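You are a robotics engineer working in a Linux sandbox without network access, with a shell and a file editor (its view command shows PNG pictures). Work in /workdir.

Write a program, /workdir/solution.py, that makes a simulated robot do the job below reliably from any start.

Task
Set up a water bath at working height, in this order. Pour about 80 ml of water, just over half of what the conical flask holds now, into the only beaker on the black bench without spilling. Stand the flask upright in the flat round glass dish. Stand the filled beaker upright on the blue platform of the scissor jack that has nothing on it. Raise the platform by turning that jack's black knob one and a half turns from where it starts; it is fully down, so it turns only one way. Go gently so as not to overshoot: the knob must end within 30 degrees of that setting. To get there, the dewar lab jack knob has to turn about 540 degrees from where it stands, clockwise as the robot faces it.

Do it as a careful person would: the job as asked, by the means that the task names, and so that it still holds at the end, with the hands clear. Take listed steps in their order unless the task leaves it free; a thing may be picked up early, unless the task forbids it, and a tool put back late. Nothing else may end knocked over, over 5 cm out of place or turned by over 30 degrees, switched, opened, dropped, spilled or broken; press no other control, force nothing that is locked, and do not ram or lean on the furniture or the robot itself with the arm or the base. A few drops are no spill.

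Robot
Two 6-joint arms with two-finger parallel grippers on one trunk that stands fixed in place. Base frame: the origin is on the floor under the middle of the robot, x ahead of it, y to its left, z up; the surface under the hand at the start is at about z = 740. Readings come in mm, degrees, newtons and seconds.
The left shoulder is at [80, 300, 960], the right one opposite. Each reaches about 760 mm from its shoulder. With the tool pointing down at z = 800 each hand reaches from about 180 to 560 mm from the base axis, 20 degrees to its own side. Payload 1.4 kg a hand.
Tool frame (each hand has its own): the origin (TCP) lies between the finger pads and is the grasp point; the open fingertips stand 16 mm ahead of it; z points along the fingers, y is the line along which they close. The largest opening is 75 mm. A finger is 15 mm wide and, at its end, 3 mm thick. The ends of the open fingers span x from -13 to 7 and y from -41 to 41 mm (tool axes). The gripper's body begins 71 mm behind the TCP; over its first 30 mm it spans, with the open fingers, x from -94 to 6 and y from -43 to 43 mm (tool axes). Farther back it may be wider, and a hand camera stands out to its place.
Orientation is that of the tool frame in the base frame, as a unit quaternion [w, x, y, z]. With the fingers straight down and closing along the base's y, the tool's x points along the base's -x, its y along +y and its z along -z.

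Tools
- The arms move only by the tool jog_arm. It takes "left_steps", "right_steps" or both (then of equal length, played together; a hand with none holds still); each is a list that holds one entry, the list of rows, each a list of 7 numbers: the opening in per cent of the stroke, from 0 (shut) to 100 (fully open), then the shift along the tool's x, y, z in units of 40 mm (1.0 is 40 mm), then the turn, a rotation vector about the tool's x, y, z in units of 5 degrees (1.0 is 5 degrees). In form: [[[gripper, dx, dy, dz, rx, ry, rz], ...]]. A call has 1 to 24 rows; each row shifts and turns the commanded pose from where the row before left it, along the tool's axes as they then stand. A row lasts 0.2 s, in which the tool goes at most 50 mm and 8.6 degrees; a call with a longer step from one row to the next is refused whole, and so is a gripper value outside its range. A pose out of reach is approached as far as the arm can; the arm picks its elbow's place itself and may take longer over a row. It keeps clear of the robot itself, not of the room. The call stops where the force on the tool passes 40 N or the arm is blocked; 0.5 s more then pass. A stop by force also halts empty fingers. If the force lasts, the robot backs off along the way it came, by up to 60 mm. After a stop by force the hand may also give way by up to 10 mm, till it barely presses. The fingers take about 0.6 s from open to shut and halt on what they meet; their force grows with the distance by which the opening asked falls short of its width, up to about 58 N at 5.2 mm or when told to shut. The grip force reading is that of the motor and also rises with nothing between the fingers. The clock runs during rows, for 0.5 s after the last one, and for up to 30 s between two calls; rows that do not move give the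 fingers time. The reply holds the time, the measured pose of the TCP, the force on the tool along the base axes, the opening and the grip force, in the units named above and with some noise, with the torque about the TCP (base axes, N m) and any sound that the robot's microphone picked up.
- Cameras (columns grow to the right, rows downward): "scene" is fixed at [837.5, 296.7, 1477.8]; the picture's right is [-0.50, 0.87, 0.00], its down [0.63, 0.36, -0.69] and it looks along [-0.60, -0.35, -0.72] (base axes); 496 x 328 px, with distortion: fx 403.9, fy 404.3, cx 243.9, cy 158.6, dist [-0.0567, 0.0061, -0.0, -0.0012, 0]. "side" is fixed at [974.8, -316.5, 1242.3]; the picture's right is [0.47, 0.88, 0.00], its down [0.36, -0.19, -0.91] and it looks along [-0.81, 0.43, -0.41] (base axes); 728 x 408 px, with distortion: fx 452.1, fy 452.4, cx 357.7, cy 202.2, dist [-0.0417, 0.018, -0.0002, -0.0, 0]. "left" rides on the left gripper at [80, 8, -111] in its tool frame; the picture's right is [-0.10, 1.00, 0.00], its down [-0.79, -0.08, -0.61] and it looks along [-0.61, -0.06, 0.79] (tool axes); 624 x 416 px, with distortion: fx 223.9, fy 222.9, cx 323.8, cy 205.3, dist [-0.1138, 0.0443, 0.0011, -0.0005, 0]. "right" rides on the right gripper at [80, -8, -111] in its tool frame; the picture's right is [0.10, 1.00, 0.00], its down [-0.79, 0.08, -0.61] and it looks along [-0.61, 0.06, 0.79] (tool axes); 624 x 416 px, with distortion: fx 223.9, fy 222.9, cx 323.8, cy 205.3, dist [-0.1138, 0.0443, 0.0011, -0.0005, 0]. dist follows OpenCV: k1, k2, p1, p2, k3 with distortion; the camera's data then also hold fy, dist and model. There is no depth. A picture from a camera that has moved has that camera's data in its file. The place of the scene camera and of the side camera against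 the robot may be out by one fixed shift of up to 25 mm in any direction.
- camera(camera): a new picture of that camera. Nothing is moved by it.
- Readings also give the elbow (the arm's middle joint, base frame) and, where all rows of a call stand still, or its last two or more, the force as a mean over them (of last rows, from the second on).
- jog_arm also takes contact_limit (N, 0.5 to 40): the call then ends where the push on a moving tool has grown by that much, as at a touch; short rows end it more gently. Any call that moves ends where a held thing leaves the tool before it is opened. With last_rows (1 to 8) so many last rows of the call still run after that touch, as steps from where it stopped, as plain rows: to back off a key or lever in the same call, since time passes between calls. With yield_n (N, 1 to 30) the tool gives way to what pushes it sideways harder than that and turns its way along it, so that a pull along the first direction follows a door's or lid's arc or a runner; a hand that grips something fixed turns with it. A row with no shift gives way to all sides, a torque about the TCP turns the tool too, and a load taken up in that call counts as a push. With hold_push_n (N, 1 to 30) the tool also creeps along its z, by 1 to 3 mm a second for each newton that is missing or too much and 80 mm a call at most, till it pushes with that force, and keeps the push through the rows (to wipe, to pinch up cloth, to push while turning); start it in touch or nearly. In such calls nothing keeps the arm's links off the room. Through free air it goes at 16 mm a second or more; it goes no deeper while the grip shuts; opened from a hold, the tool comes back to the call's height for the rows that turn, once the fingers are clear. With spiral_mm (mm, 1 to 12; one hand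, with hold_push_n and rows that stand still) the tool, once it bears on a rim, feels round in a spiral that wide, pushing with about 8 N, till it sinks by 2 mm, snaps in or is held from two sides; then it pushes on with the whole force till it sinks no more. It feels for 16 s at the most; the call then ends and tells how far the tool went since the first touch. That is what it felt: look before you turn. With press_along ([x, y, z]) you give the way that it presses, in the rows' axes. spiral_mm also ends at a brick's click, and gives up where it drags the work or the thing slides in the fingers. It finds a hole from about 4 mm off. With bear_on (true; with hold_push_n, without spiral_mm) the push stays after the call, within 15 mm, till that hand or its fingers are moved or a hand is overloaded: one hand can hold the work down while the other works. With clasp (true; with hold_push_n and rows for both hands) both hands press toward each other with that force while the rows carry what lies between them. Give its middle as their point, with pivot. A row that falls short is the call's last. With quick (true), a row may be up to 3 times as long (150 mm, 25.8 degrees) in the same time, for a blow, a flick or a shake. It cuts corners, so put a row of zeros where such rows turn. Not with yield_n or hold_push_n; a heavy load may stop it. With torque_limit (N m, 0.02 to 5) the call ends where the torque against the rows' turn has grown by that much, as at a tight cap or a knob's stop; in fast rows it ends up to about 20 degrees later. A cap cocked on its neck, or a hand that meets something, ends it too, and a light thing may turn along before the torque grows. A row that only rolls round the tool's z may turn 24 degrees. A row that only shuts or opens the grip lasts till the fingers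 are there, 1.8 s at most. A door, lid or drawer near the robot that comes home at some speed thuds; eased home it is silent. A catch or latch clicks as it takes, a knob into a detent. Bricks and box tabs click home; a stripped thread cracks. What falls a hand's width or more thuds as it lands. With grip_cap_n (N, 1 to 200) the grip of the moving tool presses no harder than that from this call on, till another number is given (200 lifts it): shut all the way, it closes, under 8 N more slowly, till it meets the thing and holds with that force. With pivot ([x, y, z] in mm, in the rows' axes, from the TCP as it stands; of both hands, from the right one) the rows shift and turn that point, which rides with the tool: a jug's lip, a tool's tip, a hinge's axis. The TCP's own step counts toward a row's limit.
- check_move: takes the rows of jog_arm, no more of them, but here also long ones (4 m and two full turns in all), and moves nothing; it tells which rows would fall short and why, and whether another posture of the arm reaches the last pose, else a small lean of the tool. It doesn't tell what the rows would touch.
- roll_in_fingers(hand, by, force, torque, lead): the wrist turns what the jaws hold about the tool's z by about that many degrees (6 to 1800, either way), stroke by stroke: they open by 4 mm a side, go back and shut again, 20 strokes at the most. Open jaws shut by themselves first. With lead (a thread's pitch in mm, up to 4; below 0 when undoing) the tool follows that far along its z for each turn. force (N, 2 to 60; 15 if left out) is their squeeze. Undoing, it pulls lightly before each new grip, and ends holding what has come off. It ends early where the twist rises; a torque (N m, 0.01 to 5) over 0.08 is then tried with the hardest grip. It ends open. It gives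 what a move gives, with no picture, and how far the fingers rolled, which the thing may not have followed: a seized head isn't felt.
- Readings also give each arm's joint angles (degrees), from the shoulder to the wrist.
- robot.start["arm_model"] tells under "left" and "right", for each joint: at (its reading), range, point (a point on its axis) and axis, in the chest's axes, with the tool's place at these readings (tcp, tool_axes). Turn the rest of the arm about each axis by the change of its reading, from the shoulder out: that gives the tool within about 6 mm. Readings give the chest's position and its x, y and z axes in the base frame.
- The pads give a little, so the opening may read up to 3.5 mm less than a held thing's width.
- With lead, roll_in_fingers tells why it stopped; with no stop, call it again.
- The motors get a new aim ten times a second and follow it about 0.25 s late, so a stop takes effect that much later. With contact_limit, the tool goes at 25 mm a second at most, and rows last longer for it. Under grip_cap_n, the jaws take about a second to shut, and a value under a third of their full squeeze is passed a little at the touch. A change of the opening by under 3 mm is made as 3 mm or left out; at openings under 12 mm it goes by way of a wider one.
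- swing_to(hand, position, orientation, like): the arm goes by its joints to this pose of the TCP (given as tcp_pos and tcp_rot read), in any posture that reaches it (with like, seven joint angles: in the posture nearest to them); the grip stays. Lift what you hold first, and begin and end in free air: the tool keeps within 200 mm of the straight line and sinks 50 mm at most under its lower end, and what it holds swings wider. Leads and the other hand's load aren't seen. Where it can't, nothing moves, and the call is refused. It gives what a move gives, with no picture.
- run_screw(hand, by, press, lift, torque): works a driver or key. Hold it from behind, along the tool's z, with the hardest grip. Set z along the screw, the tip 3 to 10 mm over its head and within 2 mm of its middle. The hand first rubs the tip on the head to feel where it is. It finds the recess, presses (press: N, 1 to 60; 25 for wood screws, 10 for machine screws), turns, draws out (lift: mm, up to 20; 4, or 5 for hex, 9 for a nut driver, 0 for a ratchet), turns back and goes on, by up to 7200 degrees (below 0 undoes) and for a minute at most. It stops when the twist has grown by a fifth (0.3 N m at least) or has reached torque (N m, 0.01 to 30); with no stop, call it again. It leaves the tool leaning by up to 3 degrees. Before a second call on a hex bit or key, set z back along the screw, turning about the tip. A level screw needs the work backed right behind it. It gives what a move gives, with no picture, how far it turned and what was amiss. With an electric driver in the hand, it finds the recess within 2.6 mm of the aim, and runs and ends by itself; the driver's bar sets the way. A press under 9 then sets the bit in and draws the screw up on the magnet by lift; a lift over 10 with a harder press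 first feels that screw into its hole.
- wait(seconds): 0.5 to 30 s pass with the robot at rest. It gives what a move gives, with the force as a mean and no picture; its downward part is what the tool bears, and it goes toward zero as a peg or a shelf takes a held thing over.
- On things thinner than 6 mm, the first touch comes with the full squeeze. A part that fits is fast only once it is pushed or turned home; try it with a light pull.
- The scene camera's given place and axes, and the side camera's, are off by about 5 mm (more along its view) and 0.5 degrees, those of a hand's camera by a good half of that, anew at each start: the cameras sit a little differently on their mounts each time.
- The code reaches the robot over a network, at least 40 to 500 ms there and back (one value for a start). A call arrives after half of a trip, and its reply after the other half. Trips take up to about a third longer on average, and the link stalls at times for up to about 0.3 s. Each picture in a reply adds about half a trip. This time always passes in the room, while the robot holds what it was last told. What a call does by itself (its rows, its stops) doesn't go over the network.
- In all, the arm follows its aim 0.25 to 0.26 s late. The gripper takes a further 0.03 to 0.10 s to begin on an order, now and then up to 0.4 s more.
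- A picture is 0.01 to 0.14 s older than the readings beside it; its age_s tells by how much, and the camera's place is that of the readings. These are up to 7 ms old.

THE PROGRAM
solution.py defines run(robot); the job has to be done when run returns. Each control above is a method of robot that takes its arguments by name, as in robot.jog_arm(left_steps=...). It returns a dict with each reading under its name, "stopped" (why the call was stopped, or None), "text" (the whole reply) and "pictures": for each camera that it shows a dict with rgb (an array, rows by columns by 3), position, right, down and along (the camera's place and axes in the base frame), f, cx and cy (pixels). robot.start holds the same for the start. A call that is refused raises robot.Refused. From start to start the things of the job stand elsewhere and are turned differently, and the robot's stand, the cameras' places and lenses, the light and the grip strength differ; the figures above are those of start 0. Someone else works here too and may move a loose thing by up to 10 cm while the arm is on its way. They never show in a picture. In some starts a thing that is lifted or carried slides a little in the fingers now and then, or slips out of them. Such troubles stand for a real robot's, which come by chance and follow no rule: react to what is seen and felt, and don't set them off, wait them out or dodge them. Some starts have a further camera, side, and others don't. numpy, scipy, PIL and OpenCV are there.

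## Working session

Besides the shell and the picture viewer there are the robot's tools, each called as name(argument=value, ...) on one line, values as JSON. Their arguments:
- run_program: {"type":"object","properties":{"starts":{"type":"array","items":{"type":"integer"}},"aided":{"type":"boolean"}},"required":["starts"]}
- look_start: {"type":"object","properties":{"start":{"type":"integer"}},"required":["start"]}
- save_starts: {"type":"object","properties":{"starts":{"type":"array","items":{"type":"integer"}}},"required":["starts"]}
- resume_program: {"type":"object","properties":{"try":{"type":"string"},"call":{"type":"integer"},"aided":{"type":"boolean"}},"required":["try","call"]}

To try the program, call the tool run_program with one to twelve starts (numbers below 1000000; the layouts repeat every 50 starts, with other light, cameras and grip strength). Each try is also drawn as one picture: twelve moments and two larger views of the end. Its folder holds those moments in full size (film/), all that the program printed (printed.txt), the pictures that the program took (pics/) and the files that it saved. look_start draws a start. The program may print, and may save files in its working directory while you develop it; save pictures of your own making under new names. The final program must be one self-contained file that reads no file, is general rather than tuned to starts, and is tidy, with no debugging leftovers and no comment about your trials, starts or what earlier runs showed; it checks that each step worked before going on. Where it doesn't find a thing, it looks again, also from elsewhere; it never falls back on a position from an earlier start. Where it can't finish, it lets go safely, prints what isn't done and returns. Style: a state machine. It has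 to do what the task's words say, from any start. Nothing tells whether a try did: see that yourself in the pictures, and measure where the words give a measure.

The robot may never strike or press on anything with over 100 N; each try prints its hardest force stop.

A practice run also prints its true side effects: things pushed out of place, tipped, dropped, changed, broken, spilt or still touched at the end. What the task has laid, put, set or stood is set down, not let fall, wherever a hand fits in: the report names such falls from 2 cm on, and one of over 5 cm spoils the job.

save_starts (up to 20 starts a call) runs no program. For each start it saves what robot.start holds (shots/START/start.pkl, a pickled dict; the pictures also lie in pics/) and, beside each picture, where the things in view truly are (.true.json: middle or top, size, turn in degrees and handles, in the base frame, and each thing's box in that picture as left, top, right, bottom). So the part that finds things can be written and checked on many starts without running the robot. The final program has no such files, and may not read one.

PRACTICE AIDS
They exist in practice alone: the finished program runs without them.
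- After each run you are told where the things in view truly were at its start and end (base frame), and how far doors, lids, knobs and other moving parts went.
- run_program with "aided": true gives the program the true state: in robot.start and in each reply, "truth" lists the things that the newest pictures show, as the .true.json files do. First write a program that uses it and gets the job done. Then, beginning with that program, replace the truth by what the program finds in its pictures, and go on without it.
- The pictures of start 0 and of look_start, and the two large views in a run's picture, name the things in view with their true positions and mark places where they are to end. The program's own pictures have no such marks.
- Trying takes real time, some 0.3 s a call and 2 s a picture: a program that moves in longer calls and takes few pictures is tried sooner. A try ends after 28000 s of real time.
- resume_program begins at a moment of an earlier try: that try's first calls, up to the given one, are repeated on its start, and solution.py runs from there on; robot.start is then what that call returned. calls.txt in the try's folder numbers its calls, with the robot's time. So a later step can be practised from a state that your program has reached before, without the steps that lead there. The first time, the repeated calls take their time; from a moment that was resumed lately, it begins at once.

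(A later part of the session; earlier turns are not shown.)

View /workdir/v/z.png

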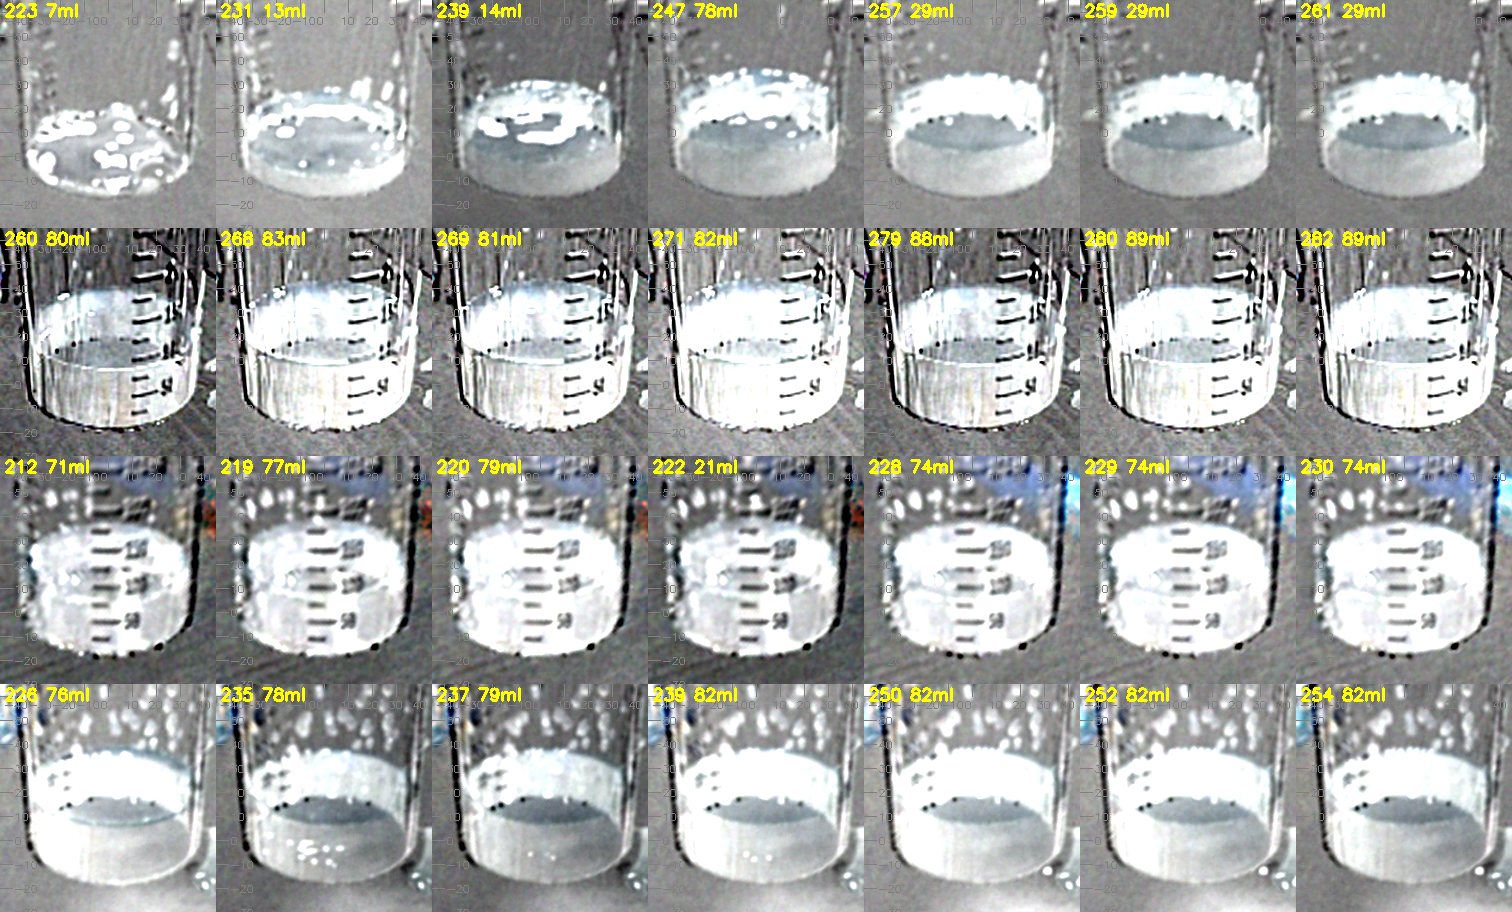

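```bash
cd /workdir; ls -la . src dev; wc -l src/*.py; cat build.sh
```

```text
.:
total 132
drwxr-xr-x 10 agent agent  4096 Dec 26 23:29 .
drwxr-xr-x 22 root  root   4096 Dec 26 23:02 ..
drwxr-xr-x  2 agent agent  4096 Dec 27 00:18 __pycache__
-rwxr-xr-x  1 agent agent   248 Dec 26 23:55 build.sh
drwxr-xr-x  2 agent agent  4096 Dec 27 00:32 dev
-rw-r--r--  1 agent agent   635 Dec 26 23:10 mont.py
drwxr-xr-x  2 agent agent  4096 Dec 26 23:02 pics
drwxr-xr-x 27 agent agent  4096 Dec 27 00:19 runs
drwxr-xr-x 62 agent agent  4096 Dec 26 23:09 shots
-rw-r--r--  1 agent agent 76252 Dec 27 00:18 solution.py
drwxr-xr-x  2 agent agent  4096 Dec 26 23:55 src
drwxr-xr-x  3 agent agent  4096 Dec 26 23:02 start0
-rw-r--r--  1 agent agent   739 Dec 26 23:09 summ.py
drwxr-xr-x  2 agent agent  4096 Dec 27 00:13 v

dev:
total 124052
drwxr-xr-x  2 agent agent     4096 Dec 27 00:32 .
drwxr-xr-x 10 agent agent     4096 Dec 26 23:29 ..
-rw-r--r--  1 agent agent 63160363 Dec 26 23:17 cal0.pkl
-rw-r--r--  1 agent agent 63670899 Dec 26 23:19 cal1.pkl
-rw-r--r--  1 agent agent     1401 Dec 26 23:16 cam.py
-rw-r--r--  1 agent agent     2129 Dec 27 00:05 devlib.py
-rw-r--r--  1 agent agent     3324 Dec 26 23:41 devlib_old.py
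-rw-r--r--  1 agent agent     4621 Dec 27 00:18 dry.py
-rw-r--r--  1 agent agent       82 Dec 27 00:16 dry_extra.py
-rw-r--r--  1 agent agent     1065 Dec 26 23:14 e1.py
-rw-r--r--  1 agent agent      985 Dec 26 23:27 e2.py
-rw-r--r--  1 agent agent     2387 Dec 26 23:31 e3.py
-rw-r--r--  1 agent agent     1197 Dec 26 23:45 e4.py
-rw-r--r--  1 agent agent     1062 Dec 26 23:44 e5.py
-rw-r--r--  1 agent agent     2733 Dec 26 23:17 jk.py
-rw-r--r--  1 agent agent     3876 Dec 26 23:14 kin.py
-rw-r--r--  1 agent agent     2863 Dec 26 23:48 load.py
-rw-r--r--  1 agent agent     1613 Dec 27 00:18 log.py
-rw-r--r--  1 agent agent      665 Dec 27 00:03 q.py
-rw-r--r--  1 agent agent      452 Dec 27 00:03 s.py
-rw-r--r--  1 agent agent      961 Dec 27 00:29 slip.py
-rw-r--r--  1 agent agent      582 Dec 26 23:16 t1.py
-rw-r--r--  1 agent agent      872 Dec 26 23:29 t10.py
-rw-r--r--  1 agent agent     1098 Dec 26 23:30 t11.py
-rw-r--r--  1 agent agent      370 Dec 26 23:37 t12.py
-rw-r--r--  1 agent agent     2028 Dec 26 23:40 t13.py
-rw-r--r--  1 agent agent      636 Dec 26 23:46 t14.py
-rw-r--r--  1 agent agent     1128 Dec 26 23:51 t15.py
-rw-r--r--  1 agent agent      607 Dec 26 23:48 t16.py
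-rw-r--r--  1 agent agent      985 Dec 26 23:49 t17.py
-rw-r--r--  1 agent agent     1661 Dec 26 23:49 t18.py
-rw-r--r--  1 agent agent      518 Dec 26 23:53 t19.py
-rw-r--r--  1 agent agent      434 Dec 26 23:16 t2.py
-rw-r--r--  1 agent agent      865 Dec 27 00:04 t20.py
-rw-r--r--  1 agent agent     1074 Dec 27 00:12 t21.py
-rw-r--r--  1 agent agent      434 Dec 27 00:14 t22.py
-rw-r--r--  1 agent agent     1361 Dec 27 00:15 t23.py
-rw-r--r--  1 agent agent      647 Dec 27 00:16 t24.py
-rw-r--r--  1 agent agent      973 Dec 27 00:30 t25.py
-rw-r--r--  1 agent agent      801 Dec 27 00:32 t26.py
-rw-r--r--  1 agent agent      603 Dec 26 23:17 t3.py
-rw-r--r--  1 agent agent     2138 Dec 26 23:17 t4.py
-rw-r--r--  1 agent agent     1383 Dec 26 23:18 t5.py
-rw-r--r--  1 agent agent     1938 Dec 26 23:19 t6.py
-rw-r--r--  1 agent agent      930 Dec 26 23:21 t7.py
-rw-r--r--  1 agent agent     1420 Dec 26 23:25 t8.py
-rw-r--r--  1 agent agent      519 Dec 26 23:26 t9.py
-rw-r--r--  1 agent agent      683 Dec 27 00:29 z.py

src:
total 96
drwxr-xr-x  2 agent agent  4096 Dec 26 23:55 .
drwxr-xr-x 10 agent agent  4096 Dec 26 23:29 ..
-rw-r--r--  1 agent agent  5317 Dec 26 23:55 p1_geom.py
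-rw-r--r--  1 agent agent 15031 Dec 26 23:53 p2_cal.py
-rw-r--r--  1 agent agent  6457 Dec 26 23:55 p3_glass.py
-rw-r--r--  1 agent agent   170 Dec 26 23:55 p4_knob.py
-rw-r--r--  1 agent agent  6885 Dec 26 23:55 p5_arm.py
-rw-r--r--  1 agent agent  6471 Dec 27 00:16 p6_plan.py
-rw-r--r--  1 agent agent 12335 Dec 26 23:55 p7_rig.py
-rw-r--r--  1 agent agent 19844 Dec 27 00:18 p8_job.py
  165 src/p1_geom.py
  291 src/p2_cal.py
  123 src/p3_glass.py
    6 src/p4_knob.py
  154 src/p5_arm.py
  122 src/p6_plan.py
  239 src/p7_rig.py
  438 src/p8_job.py
 1538 total
#!/bin/bash
# build.sh [experiment]   (no arg = final; 'log' = full job with logging)
cd /workdir
if [ -n "$1" ]; then cat src/p[1-8]*.py dev/devlib.py dev/$1.py > solution.py; else cat src/p*.py > solution.py; fi
python3 -m py_compile solution.py
```

```bash
cd /workdir; cat src/p1_geom.py src/p2_cal.py
```

```text
import copy
import itertools

import cv2
import numpy as np
from scipy import ndimage
from scipy.optimize import least_squares
from scipy.spatial.transform import Rotation

DEG = np.pi / 180
UP = np.array([0.0, 0.0, 1.0])
BENCH = 740.0


# ---------------------------------------------------------------- geometry

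def unit(v):
    v = np.asarray(v, float)
    return v / np.linalg.norm(v, axis=-1, keepdims=True)


def turn(vector):
    """Rotation matrix of a rotation vector in degrees."""
    return cv2.Rodrigues(np.asarray(vector, float) * DEG)[0]


def turn_of(matrix):
    """Rotation vector, in degrees, of a rotation matrix."""
    return Rotation.from_matrix(matrix).as_rotvec() / DEG


def rot_x(a):
    c, s = np.cos(a * DEG), np.sin(a * DEG)
    return np.array([[1, 0, 0], [0, c, -s], [0, s, c]])


def rot_y(a):
    c, s = np.cos(a * DEG), np.sin(a * DEG)
    return np.array([[c, 0, s], [0, 1, 0], [-s, 0, c]])


def rot_z(a):
    c, s = np.cos(a * DEG), np.sin(a * DEG)
    return np.array([[c, -s, 0], [s, c, 0], [0, 0, 1]])


def heading(a):
    return np.array([np.cos(a * DEG), np.sin(a * DEG), 0.0])


def azimuth(v):
    return np.arctan2(v[1], v[0]) / DEG


def wrap(a, period=360.0):
    return (a + period / 2) % period - period / 2


def at_height(p, z):
    return np.array([p[0], p[1], z], float)


def tool_axes(az, dip, roll=0.0):
    """Tool whose fingers head to `az`, `dip` degrees below level, with the camera beneath at roll 0."""
    return rot_z(az) @ rot_y(90 + dip) @ rot_z(roll)


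def compose(a, b):
    return a[0] + a[1] @ b[0], a[1] @ b[1]


def invert(a):
    return -a[1].T @ a[0], a[1].T


def moved(pose, shift):
    return pose[0] + shift, pose[1]


def balls_at(balls, pose):
    return np.c_[balls[:, :3] @ pose[1].T + pose[0], balls[:, 3]]


def between(a, b, step, angle):
    """Poses from a (left out) to b on a straight line, at most `step` mm and `angle` degrees apart."""
    w = turn_of(a[1].T @ b[1])
    n = int(max(1, np.ceil(np.linalg.norm(b[0] - a[0]) / step), np.ceil(np.linalg.norm(w) / angle)))
    return [(a[0] + (b[0] - a[0]) * k / n, a[1] @ turn(w * k / n)) for k in range(1, n + 1)]


def smooth(stations, step, angle):
    """Poses along a chain of straight lines, evenly paced but easing in and out."""
    lengths = [max(np.linalg.norm(b[0] - a[0]) / step, np.linalg.norm(turn_of(a[1].T @ b[1])) / angle, 1e-6)
               for a, b in zip(stations, stations[1:])]
    gone = np.r_[0, np.cumsum(lengths)]
    n = int(np.ceil(gone[-1])) + 3
    pace = np.cumsum(np.minimum(np.minimum(np.arange(1, n + 1), np.arange(n, 0, -1)), 4))
    poses = []
    for t in np.interp(pace / pace[-1] * gone[-1], gone, np.arange(len(gone))):
        i = min(int(t), len(lengths) - 1)
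        (p, R), (p1, R1) = stations[i:i + 2]
        poses.append((p + (p1 - p) * (t - i), R @ turn(turn_of(R.T @ R1) * (t - i))))
    return poses


# ---------------------------------------------------------------- the arms' kinematics

SIDE = {"left": 1, "right": -1}
JOINT_LOW = np.array([-148.0, -88, 2, -88, 2, -118])
JOINT_HIGH = np.array([173.0, 118, 175, 88, 178, 118])
UPPER_ARM, FOREARM, WRIST_LINK = 264.0, np.array([-60.0, 0, 245]), 74.0
WRIST_TO_TCP = np.array([44.0, 0, 166.3])
CAMERA_PLACE = {h: np.array([80.0, 8 * s, -111]) for h, s in SIDE.items()}
CAMERA_AXES = {h: unit([[-0.098 * s, 0.995, 0], [-0.787, -0.077 * s, -0.612], [-0.609, -0.06 * s, 0.791]]).T
               for h, s in SIDE.items()}


def arm_root(hand):
    return np.array([60.0, 300 * SIDE[hand], 960])


def chain(hand, q):
    """Shoulder, elbow, the two wrist points and the TCP, and the tool's axes."""
    m = -SIDE[hand]
    R = rot_z(m * q[0])
    points = [arm_root(hand) + 20 * R[:, 0]]
    for angle, link in zip(q[1:4], (UPPER_ARM * UP, FOREARM, WRIST_LINK * UP)):
        R = R @ rot_y(angle)
        points.append(points[-1] + R @ link)
    R = R @ rot_x(m * (q[4] - 90)) @ rot_z(m * q[5])
    return np.array(points + [points[-1] + R @ WRIST_TO_TCP]), R


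def forward(hand, q):
    points, R = chain(hand, q)
    return points[-1], R


def inverse(hand, pose):
    """Joint angles (elbow up) that reach a pose, whatever their limits; None beyond the arm's length."""
    p, R = pose
    m = -SIDE[hand]
    w = p - R @ WRIST_TO_TCP - arm_root(hand)
    base = azimuth(w)
    M = rot_z(-base) @ R
    yaw, pitch = -np.arcsin(np.clip(M[1, 2], -1, 1)), np.arctan2(M[0, 2], M[2, 2])
    roll = azimuth(((rot_y(pitch / DEG) @ rot_x(yaw / DEG)).T @ M)[:, 0])
    r = np.hypot(w[0], w[1]) - 20 - WRIST_LINK * np.sin(pitch)
    z = w[2] - WRIST_LINK * np.cos(pitch)
    fore = np.linalg.norm(FOREARM)
    cosine = (r * r + z * z - UPPER_ARM ** 2 - fore ** 2) / (2 * UPPER_ARM * fore)
    if abs(cosine) > 1:
        return None
    bend = np.arccos(cosine)
    shoulder = np.arctan2(r, z) - np.arctan2(fore * np.sin(bend), UPPER_ARM + fore * cosine)
    elbow = bend + np.arctan2(-FOREARM[0], FOREARM[2])
    return np.array([m * base, shoulder / DEG, elbow / DEG, wrap((pitch - shoulder - elbow) / DEG),
                     90 + m * yaw / DEG, m * roll])


def joint_margin(q):
    """Degrees left to the nearest joint limit; the stretched elbow counts as one."""
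    if q is None:
        return -90.0
    return min((q - JOINT_LOW).min(), (JOINT_HIGH - q).min(), q[2] - 22)


# ---------------------------------------------------------------- pictures

class View:
    """A picture with its camera model. `p` and `R` are the best estimate of where the camera stood."""

    def __init__(self, name, picture):
        self.name = name
        self.rgb = np.asarray(picture["rgb"])
        u, _, v = np.linalg.svd(np.array([picture["right"], picture["down"], picture["along"]], float).T)
        self.p, self.R = np.array(picture["position"], float), u @ v
        self.given = (self.p, self.R)
        self.f = np.array([picture["f"], picture.get("fy", picture["f"])], float)
        self.centre = np.array([picture["cx"], picture["cy"]], float)
        self.dist = np.array(picture.get("dist", np.zeros(5)), float)
        self.free = np.ones(self.rgb.shape[:2], bool)
        self.joints, self.slack, self.jack_marks = None, np.zeros(6), None
        self.layers = {}

    def shifted(self, x):
        other = copy.copy(self)
        other.p, other.R = self.p + x[:3], turn(x[3:]) @ self.R
        return other

    def distortion(self, x, y):
        k1, k2, p1, p2, k3 = self.dist
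        r2 = np.minimum(x * x + y * y, 9.0)
        return (1 + r2 * (k1 + r2 * (k2 + r2 * k3)),
                2 * p1 * x * y + p2 * (r2 + 2 * x * x), p1 * (r2 + 2 * y * y) + 2 * p2 * x * y)

    def project(self, points):
        c = (np.asarray(points, float) - self.p) @ self.R
        z = np.maximum(c[..., 2], 1e-3)
        x, y = np.clip(c[..., 0] / z, -9, 9), np.clip(c[..., 1] / z, -9, 9)
        g, dx, dy = self.distortion(x, y)
        return np.stack([x * g + dx, y * g + dy], -1) * self.f + self.centre

    def local_rays(self, uv):
        t = (np.asarray(uv, float) - self.centre) / self.f
        x, y = t[..., 0], t[..., 1]
        for _ in range(20):
            g, dx, dy = self.distortion(x, y)
            x, y = (x + (t[..., 0] - dx) / g) / 2, (y + (t[..., 1] - dy) / g) / 2
        return unit(np.stack([x, y, np.ones_like(x)], -1))

    def shows(self, uv):
        """Which of these pixels lie in the picture and are not hidden by the hand itself."""
        h, w = self.free.shape
        inside = (uv[..., 0] > 2) & (uv[..., 0] < w - 3) & (uv[..., 1] > 2) & (uv[..., 1] < h - 3)
        return inside & self.free[np.clip(uv[..., 1], 0, h - 1).astype(int), np.clip(uv[..., 0], 0, w - 1).astype(int)]

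    def hide_hand(self, opening):
        """Masks the fingers and the gripper's body, drawn from their outline in the tool's axes."""
        local = copy.copy(self)
        local.p, local.R = CAMERA_PLACE[self.name], CAMERA_AXES[self.name]
        mask = np.zeros(self.free.shape, np.uint8)
        g = opening / 2
        parts = [[(x, s * y, z) for x, y, z in ((8, g, 17), (-14, g, 17), (8, g + 4, 17), (8, g, -70),
                                               (8, g + 31, -56), (8, g + 31, -70), (-45, g, -56), (-45, g + 31, -56))]
                 for s in (1, -1)]
        parts.append([(x, y, z) for x in (-60, -5) for y in (-50, 50) for z in (-60, -130)])
        for part in parts:
            corners = np.array(part, float)
            mix = np.linspace(0, 1, 7)[:, None, None, None]
            outline = local.project((corners[:, None] * mix + corners[None] * (1 - mix)).reshape(-1, 3))
            cv2.fillConvexPoly(mask, cv2.convexHull(np.clip(outline, -2000, 2000).astype(np.int32)), 1)
        self.free = cv2.dilate(mask, np.ones((9, 9), np.uint8)) == 0

    def layer(self, name):
        if name not in self.layers:
            rgb = cv2.GaussianBlur(self.rgb.astype(np.float32), (0, 0), 0.7)
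            self.layers.update(blue=rgb[..., 2], blueness=rgb[..., 2] - rgb[..., 0],
                               paint=((rgb[..., 2] - rgb[..., 0] > 0.36 * rgb[..., 2] + 4)
                                      & (rgb[..., 2] - rgb[..., 1] > 0.17 * rgb[..., 2] + 2)).astype(np.float32),
                               grey=np.sqrt(rgb.mean(2) + 8))
        return self.layers[name]

    def grain(self, blur):
        """Per pixel, as complex numbers of size 1 where distinct: the lines' doubled direction, and the way to the light."""
        if blur not in self.layers:
            grey = self.layer("grey")
            slope = cv2.Scharr(grey, -1, 1, 0) + 1j * cv2.Scharr(grey, -1, 0, 1)
            energy = ndimage.gaussian_filter(abs(slope) ** 2, blur)
            energy += 4 * np.percentile(energy[self.free], 25) + 1e-3
            self.layers[blur] = (ndimage.gaussian_filter(-slope ** 2, blur) / energy,
                                 ndimage.gaussian_filter(slope, blur) / np.sqrt(energy))
        return self.layers[blur]


def sample(image, uv):
    return ndimage.map_coordinates(image, [uv[..., 1], uv[..., 0]], order=1, mode="nearest")


def plan_grid(centre, half, cell, z):
    """Points of a level square at height z; rows run along x and columns along y."""
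    s = np.arange(-half, half + cell / 2, cell)
    x, y = np.meshgrid(centre[0] + s, centre[1] + s, indexing="ij")
    return np.stack([x, y, np.full_like(x, z)], -1)


# ---------------------------------------------------------------- the jack, and the arms' calibration against it

PLATE_HALF = np.array([91.5, 98.4])
PLATE_TOP, FOOT_TOP = BENCH + 56, BENCH + 3.5


class Jack:
    """The jack's place. Its own x points from the knob into the jack, its y to the left, and z is the base's."""

    def __init__(self, x, y, yaw):
        self.origin, self.yaw, self.R = np.array([x, y, 0.0]), yaw, rot_z(yaw)

    def to_base(self, points):
        return np.asarray(points, float) @ self.R.T + self.origin

    def to_own(self, points):
        return (np.asarray(points, float) - self.origin) @ self.R

    def edges(self, eye):
        """Ends of the four edges of the platform and the four of the foot, as their outline is seen from `eye`."""
        corners = np.array([[-1, -1], [1, -1], [1, 1], [-1, 1]]) * PLATE_HALF
        outward = np.array([[0, -1], [1, 0], [0, 1], [-1, 0]])
        near = ((self.to_own(eye)[:2] - corners) * outward).sum(1) > 0
        z = np.r_[PLATE_TOP - 1.0 * near, np.where(near, BENCH, FOOT_TOP)]
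        ends = [self.to_base(np.c_[np.tile(c, (2, 1)), z]) for c in (corners, np.roll(corners, -1, 0))]
        return ends[0], ends[1], np.c_[np.tile(outward, (2, 1)), np.zeros(8)] @ self.R.T

    def covers(self, eye, points, z, margin):
        """Whether the sight lines to these points cross the plate at height z."""
        hit = eye + (points - eye) * ((z - eye[2]) / (points[:, 2] - eye[2]))[:, None]
        return (abs(self.to_own(hit)[:, :2]) < PLATE_HALF + margin).all(1)

    def marks(self, view, reach, count=32):
        """Finds the plates' edges within `reach` pixels of where they are expected: (edge numbers, rays)."""
        a, b, outward = self.edges(view.p)
        edge = np.repeat(np.arange(8), count)
        points = a[edge] + (b - a)[edge] * np.tile(np.linspace(0.04, 0.96, count), 8)[:, None]
        margin = 3 + reach
        backed = (edge < 4) & self.covers(view.p, points, FOOT_TOP, margin)
        good = ~((edge >= 4) & self.covers(view.p, points, PLATE_TOP, margin)) & ~(backed & (reach > 4))
        uv = view.project(points)
        along = view.project(points + unit(b - a)[edge]) - uv
        normal = unit(np.c_[-along[:, 1], along[:, 0]] + 1e-9)
        normal *= -np.sign(((view.project(points + outward[edge]) - uv) * normal).sum(1))[:, None]
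        steps = np.arange(-reach, reach + 0.01, 0.25)
        line = uv[:, None] + normal[:, None] * steps[:, None]
        rise = sample(view.layer("blueness"), line + normal[:, None]) - sample(view.layer("blueness"), line - normal[:, None])
        best = rise.argmax(1)
        found = line[np.arange(len(edge)), best]
        good &= (rise.max(1) > 7) & (best > 0) & (best < len(steps) - 1) & view.shows(found)
        good &= sample(view.layer("paint"), found + 3 * normal) > 0.5
        return edge[good], view.local_rays(found[good])

    def misfit(self, view, marks):
        """Distances in pixels between found marks and the edges."""
        a, b, _ = self.edges(view.p)
        return (marks[1] @ view.R.T * unit(np.cross(a - view.p, b - view.p))[marks[0]]).sum(1) * view.f[0]


def find_platform(views, centre, half):
    """Best match of the platform's rectangle to the blue paint in these views: (Jack, share that is blue)."""
    cell = 4.0
    grid = plan_grid(centre, half, cell, PLATE_TOP)
    blue, seen = np.zeros(grid.shape[:2], np.float32), np.zeros(grid.shape[:2], np.float32)
    for view in views:
        uv = view.project(grid)
        shown, paint = view.shows(uv), sample(view.layer("paint"), uv)
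        weight = shown * (1.0 if view.name in SIDE else 0.2 + 0.5 * paint)
        blue += weight * paint
        seen += weight
    vote = ((2 * blue - seen) / (seen + 0.3)).astype(np.float32)
    offsets = plan_grid((0, 0), 160, cell, 0)
    best = (-np.inf,)
    for yaw in np.arange(-88.0, 90, 2):
        beyond = (abs(offsets @ rot_z(yaw))[..., :2] - PLATE_HALF).max(-1)
        inside = (beyond < 0).astype(np.float32)
        score = cv2.filter2D(vote, -1, inside - ((beyond >= 0) & (beyond < 16)), borderType=cv2.BORDER_CONSTANT)
        i = np.unravel_index(score.argmax(), score.shape)
        if score[i] > best[0]:
            best = (score[i], i, yaw, inside)
    _, i, yaw, inside = best
    share = cv2.filter2D((vote > 0).astype(np.float32), -1, inside / inside.sum(), borderType=cv2.BORDER_CONSTANT)[i]
    return Jack(grid[i][0], grid[i][1], yaw), float(share)


class Calibration:
    """Where the hands and their cameras truly are, fitted to the jack's edges in all pictures so far.

    Per arm: six joint offsets, a shift and turn of its root, and a shift and turn of the camera on its mount.
    Each picture has a little slack of its own on top of that.
    """

    SPREAD = np.r_[0.7, 0.7, 0.7, 2.2, 2.2, 2.2, 5, 3, 2, 0.3, 0.4, 0.3, 2, 2, 2, 0.3, 0.3, 0.3]
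    SLACK = np.r_[0.7, 0.7, 0.7, 0.13, 0.13, 0.13]

    def __init__(self, jack=None):
        self.errors = {hand: np.zeros(18) for hand in SIDE}
        self.jack, self.views = jack, []

    def merit(self):
        """How many marks in all its views the fit explains."""
        return sum((abs(self.jack.misfit(view, view.jack_marks)) < 1).sum() for view in self.views)

    @staticmethod
    def _true(hand, q, e):
        p, R = forward(hand, q + e[:6])
        tilt = turn(e[9:12])
        return arm_root(hand) + e[6:9] + tilt @ (p - arm_root(hand)), tilt @ R

    def true_pose(self, hand, q):
        return self._true(hand, q, self.errors[hand])

    def joints_for(self, hand, pose):
        """The joint readings at which the tool truly has this pose, or None."""
        e = self.errors[hand]
        tilt = turn(e[9:12])
        q = inverse(hand, (arm_root(hand) + tilt.T @ (pose[0] - arm_root(hand) - e[6:9]), tilt.T @ pose[1]))
        return None if q is None else q - e[:6]

    def camera_pose(self, view, e):
        p0, R0 = forward(view.name, view.joints)
        p, R = self._true(view.name, view.joints, e)
        return p + R @ (R0.T @ (view.given[0] - p0) + e[12:15]), R @ turn(e[15:18]) @ R0.T @ view.given[1]

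    def place(self, view):
        p, R = self.camera_pose(view, self.errors[view.name])
        view.p, view.R = p + view.slack[:3], turn(view.slack[3:]) @ R

    def lock_on(self, view, jack, spread):
        """Aligns one view by itself with the jack, from several first guesses; keeps the marks if they fit."""
        best = (0, None)
        guesses = [(0, 0, 0)] + ([] if spread < 1 else [(3, 0, 0), (-3, 0, 0), (0, 3, 0), (0, -3, 0)])
        prior = spread * np.r_[6, 6, 6, 3, 3, 3]
        for guess in guesses:
            x = np.r_[0, 0, 0, view.R @ np.array(guess, float)]
            for reach in (r for r in (24, 12, 6, 3, 2.5) if r <= 24 * spread):
                marks = jack.marks(view.shifted(x), reach)
                if len(marks[0]) < 20:
                    break
                x = least_squares(lambda y: np.r_[jack.misfit(view.shifted(y), marks), y / prior], x,
                                  loss="soft_l1" if reach > 20 else "cauchy", f_scale=reach / 5, max_nfev=12).x
            else:
                close = abs(jack.misfit(view.shifted(x), marks)) < 1.0
                merit = close.sum() - 2 * np.sum((x / prior) ** 2)
                if merit > best[0] and (np.bincount(marks[0][close] % 4, minlength=4) >= 6).sum() >= 2:
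                    best = (merit, (marks[0][close], marks[1][close]))
        view.jack_marks = best[1] if best[0] >= 25 else None
        return view.jack_marks is not None

    def add(self, view, spread):
        """Places a new view, and learns from it if it shows the jack."""
        self.place(view)
        if self.jack is None or not self.lock_on(view, self.jack, spread):
            return False
        self.views.append(view)
        self.solve()
        return True

    def solve(self, rounds=4):
        first = {"left": 3, "right": 21}
        for _ in range(rounds):
            n = 39 + 6 * len(self.views)
            weight = 1 / np.r_[1e3, 1e3, 1e3, self.SPREAD, self.SPREAD, np.tile(self.SLACK, len(self.views))] ** 2
            state = np.concatenate([np.zeros(3), self.errors["left"], self.errors["right"]] + [v.slack for v in self.views])
            for k, view in enumerate(self.views):
                weight[39 + 6 * k:45 + 6 * k] /= 1 + np.sum((view.slack / self.SLACK) ** 2) / 15
            normal, pull = np.diag(weight), -weight * state
            for k, view in enumerate(self.views):
                e, jack = self.errors[view.name], self.jack
                r = jack.misfit(view, view.jack_marks)
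                by_pose = np.array([jack.misfit(view.shifted(d), view.jack_marks) - r for d in np.eye(6) * 0.01]).T / 0.01
                by_jack = np.array([Jack(*(np.r_[jack.origin[:2], jack.yaw] + d)).misfit(view, view.jack_marks) - r
                                    for d in np.eye(3) * 0.01]).T / 0.01
                if "sensitivity" not in view.layers:
                    p0, R0 = self.camera_pose(view, e)
                    view.layers["sensitivity"] = np.array([np.r_[p - p0, turn_of(R @ R0.T)] for p, R in (
                        self.camera_pose(view, e + d) for d in np.eye(18) * 0.01)]).T / 0.01
                J = np.zeros((len(r), n))
                J[:, :3], J[:, 39 + 6 * k:45 + 6 * k] = by_jack, by_pose
                J[:, first[view.name]:first[view.name] + 18] = by_pose @ view.layers["sensitivity"]
                w = 1 / 0.6 ** 2 / (1 + (r / max(0.6, 1.5 * np.median(abs(r)))) ** 2)
                normal += J.T @ (J * w[:, None])
                pull -= J.T @ (r * w)
            step = np.linalg.solve(normal, pull)
            self.jack = Jack(*(np.r_[self.jack.origin[:2], self.jack.yaw] + step[:3]))
            for hand, i in first.items():
                self.errors[hand] = self.errors[hand] + step[i:i + 18]
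            for k, view in enumerate(self.views):
                view.slack = view.slack + step[39 + 6 * k:45 + 6 * k]
                self.place(view)
```

```bash
cd /workdir; cat src/p3_glass.py src/p4_knob.py
```

```text
# ---------------------------------------------------------------- glassware

class Glass:
    """A round glass thing.

    `foot` is the ring (radius, height) whose near half stands out bright against the bench, `rings` are seen all
    round, `walls` are the straight runs (r0, z0, r1, z1) of its outline, and `posts` (radius, top) enclose it.
    """

    def __init__(self, name, foot, rings, walls, posts, threshold):
        self.name, self.posts, self.threshold = name, posts, threshold
        self.radius, self.height = max(posts)[0], posts[-1][1]
        self.arcs = np.array([(*foot, a) for a in np.linspace(-75, 75, 24)]
                             + [(r, z, a) for r, z in rings for a in np.linspace(0, 360, int(0.8 * r), endpoint=False)]).T
        self.wall = np.array([(r0 + (r1 - r0) * t, z0 + (z1 - z0) * t, (r1 - r0) / (z1 - z0), side)
                              for r0, z0, r1, z1 in walls for t in np.linspace(0, 1, int((z1 - z0) / 7))
                              for side in (1, -1)]).reshape(-1, 4).T

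    def outline(self, eyes):
        """Points and directions of its visible lines, foot first, in its own axes, for each of these eye points."""
        facing = np.arctan2(eyes[:, 1:2], eyes[:, :1])
        r, z, a = self.arcs
        a = facing + a * DEG
        arcs = np.stack([r * np.cos(a), r * np.sin(a), z + 0 * a, -np.sin(a), np.cos(a), 0 * a], -1)
        r, z, slope, side = self.wall
        a = facing + side * np.arccos(np.clip((r + slope * (eyes[:, 2:] - z)) / np.hypot(eyes[:, :1], eyes[:, 1:2]), -1, 1))
        walls = np.stack([r * np.cos(a), r * np.sin(a), z + 0 * a, slope * np.cos(a), slope * np.sin(a), 1 + 0 * a], -1)
        lines = np.concatenate([arcs, walls], 1)
        return lines[..., :3], lines[..., 3:]

    def balls(self):
        """Balls (x, y, z, radius) that cover it, in its own axes."""
        return np.array([(*((r - 12) * heading(a) + z * UP), 12) for (r, top), z in zip(self.posts, (12, 42, 78, 132))
                         for a in range(0, 360, 45)])

    def match(self, views, places, blur, axes=np.eye(3)):
        """How well the pictures show the thing with its foot at each of these places: about 0 (not at all) to 1."""
        total, count = np.zeros(len(places)), np.zeros(len(places))
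        for view in views:
            points, tangents = self.outline((view.p - places) @ axes)
            points = points @ axes.T + places[:, None]
            uv = view.project(points)
            along = view.project(points + tangents @ axes.T) - uv
            along = np.exp(1j * np.arctan2(along[..., 1], along[..., 0]))
            lines, steps = view.grain(blur)
            fit = (sample(lines, uv) / along ** 2).real
            fit[:, :24] += (1j * sample(steps, uv[:, :24]) / along[:, :24]).real
            shown = view.shows(uv)
            total += (fit * shown).sum(1)
            count += shown.sum(1)
        return total / np.maximum(count, 0.75 * points.shape[1] * np.sqrt(len(views)))

    def refine(self, views, place):
        for half, cell in ((4.0, 1.0), (1.0, 0.25)):
            places = plan_grid(place, half, cell, place[2]).reshape(-1, 3)
            score = self.match(views, places, 0.8)
            place = places[score.argmax()]
        return place, float(score.max())

    def search(self, views, places):
        """The best of these places for the thing, refined: (place, match)."""
        score = np.concatenate([self.match(views, part, 1.6) for part in np.array_split(places, len(places) // 2000 + 1)])
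        found = []
        for _ in range(3):
            peak = places[score.argmax()]
            found.append(self.refine(views, peak))
            score[np.linalg.norm(places - peak, axis=1) < 9] = -1
        return max(found, key=lambda f: f[1])


FLASK = Glass("flask", (41.3, 4.3), ((17, 145),), ((41.2, 6, 20.5, 86), (15.7, 106, 16.2, 139)),
              ((42, 30), (35, 60), (28, 100), (19, 146)), 0.8)
BEAKER = Glass("beaker", (33.8, 3.8), ((34.6, 95.8),), ((33.9, 8, 34.1, 90),), ((35, 30), (35, 60), (38, 96)), 0.62)
DISH = Glass("dish", (43.2, 3), ((43, 2.5), (43.2, 15)), (), ((45, 15),), 0.56)


def fit_in_hand(thing, view, tool, grasp):
    """The held thing's pose in the tool's axes that best fits the picture, starting from `grasp`: (pose, match).

    Between the pads it can only slide, and turn about the line along which they close.
    """
    best = (grasp, -np.inf)
    for half, cell, angles, blur in ((24.0, 3.0, range(-16, 17, 2), 1.6), (3.0, 1.0, np.arange(-2, 2.1, 0.5), 0.8),
                                     (1.0, 0.33, np.arange(-0.5, 0.6, 0.25), 0.8)):
        start, best = best[0], (best[0], -np.inf)
        shifts = plan_grid((0, 0), half, cell, 0).reshape(-1, 3)[:, [0, 2, 1]]
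        for angle in angles:
            places, axes = start[0] + shifts, rot_y(angle) @ start[1]
            score = thing.match([view], tool[0] + places @ tool[1].T, blur, tool[1] @ axes)
            if score.max() > best[1]:
                best = ((places[score.argmax()], axes), float(score.max()))
    return best


class LevelGauge:
    """Reads the beaker's content from the far edge of the water's surface, against a picture of it empty."""

    HEIGHTS = np.arange(-6, 50, 0.25)
    INNER_RADIUS = 33.3

    def __init__(self, view, place):
        self.empty = self.wall(view, place)
        self.floor = self.step(self.empty, -1, 8)[0]

    def wall(self, view, place):
        """The far wall's colours by height and direction."""
        around = np.array([heading(azimuth(place - view.p) + a) for a in np.linspace(-48, 48, 33)])
        uv = view.project(place + self.INNER_RADIUS * around + self.HEIGHTS[:, None, None] * UP)
        return np.stack([sample(np.sqrt(view.rgb[..., c] + 8.0), uv) for c in range(3)], -1)

    def step(self, wall, low, high):
        """Height and size of the sharpest drop in brightness on the way up, between two heights."""
        grey = ndimage.gaussian_filter1d(wall.mean(-1), 5, axis=0, order=1)
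        drop = -np.sort(grey, axis=1)[:, 6:-6].mean(1) * 12.5
        i = np.where((self.HEIGHTS >= low) & (self.HEIGHTS <= high), drop, -np.inf).argmax()
        return self.HEIGHTS[i], drop[i]

    def millilitres(self, view, place):
        change = abs(self.wall(view, place) - self.empty)
        height, size = self.step(change, self.floor + 2, 45)
        return np.pi * self.INNER_RADIUS ** 2 * (height - self.floor) / 1000 if size > 0.2 else 0.0


# ---------------------------------------------------------------- the knob

KNOB_X, KNOB_Z, KNOB_RISE = -125.5, BENCH + 28, 7.5 / 540
FAR_FROM_TIPS = np.r_[3:5, 8:28]
```

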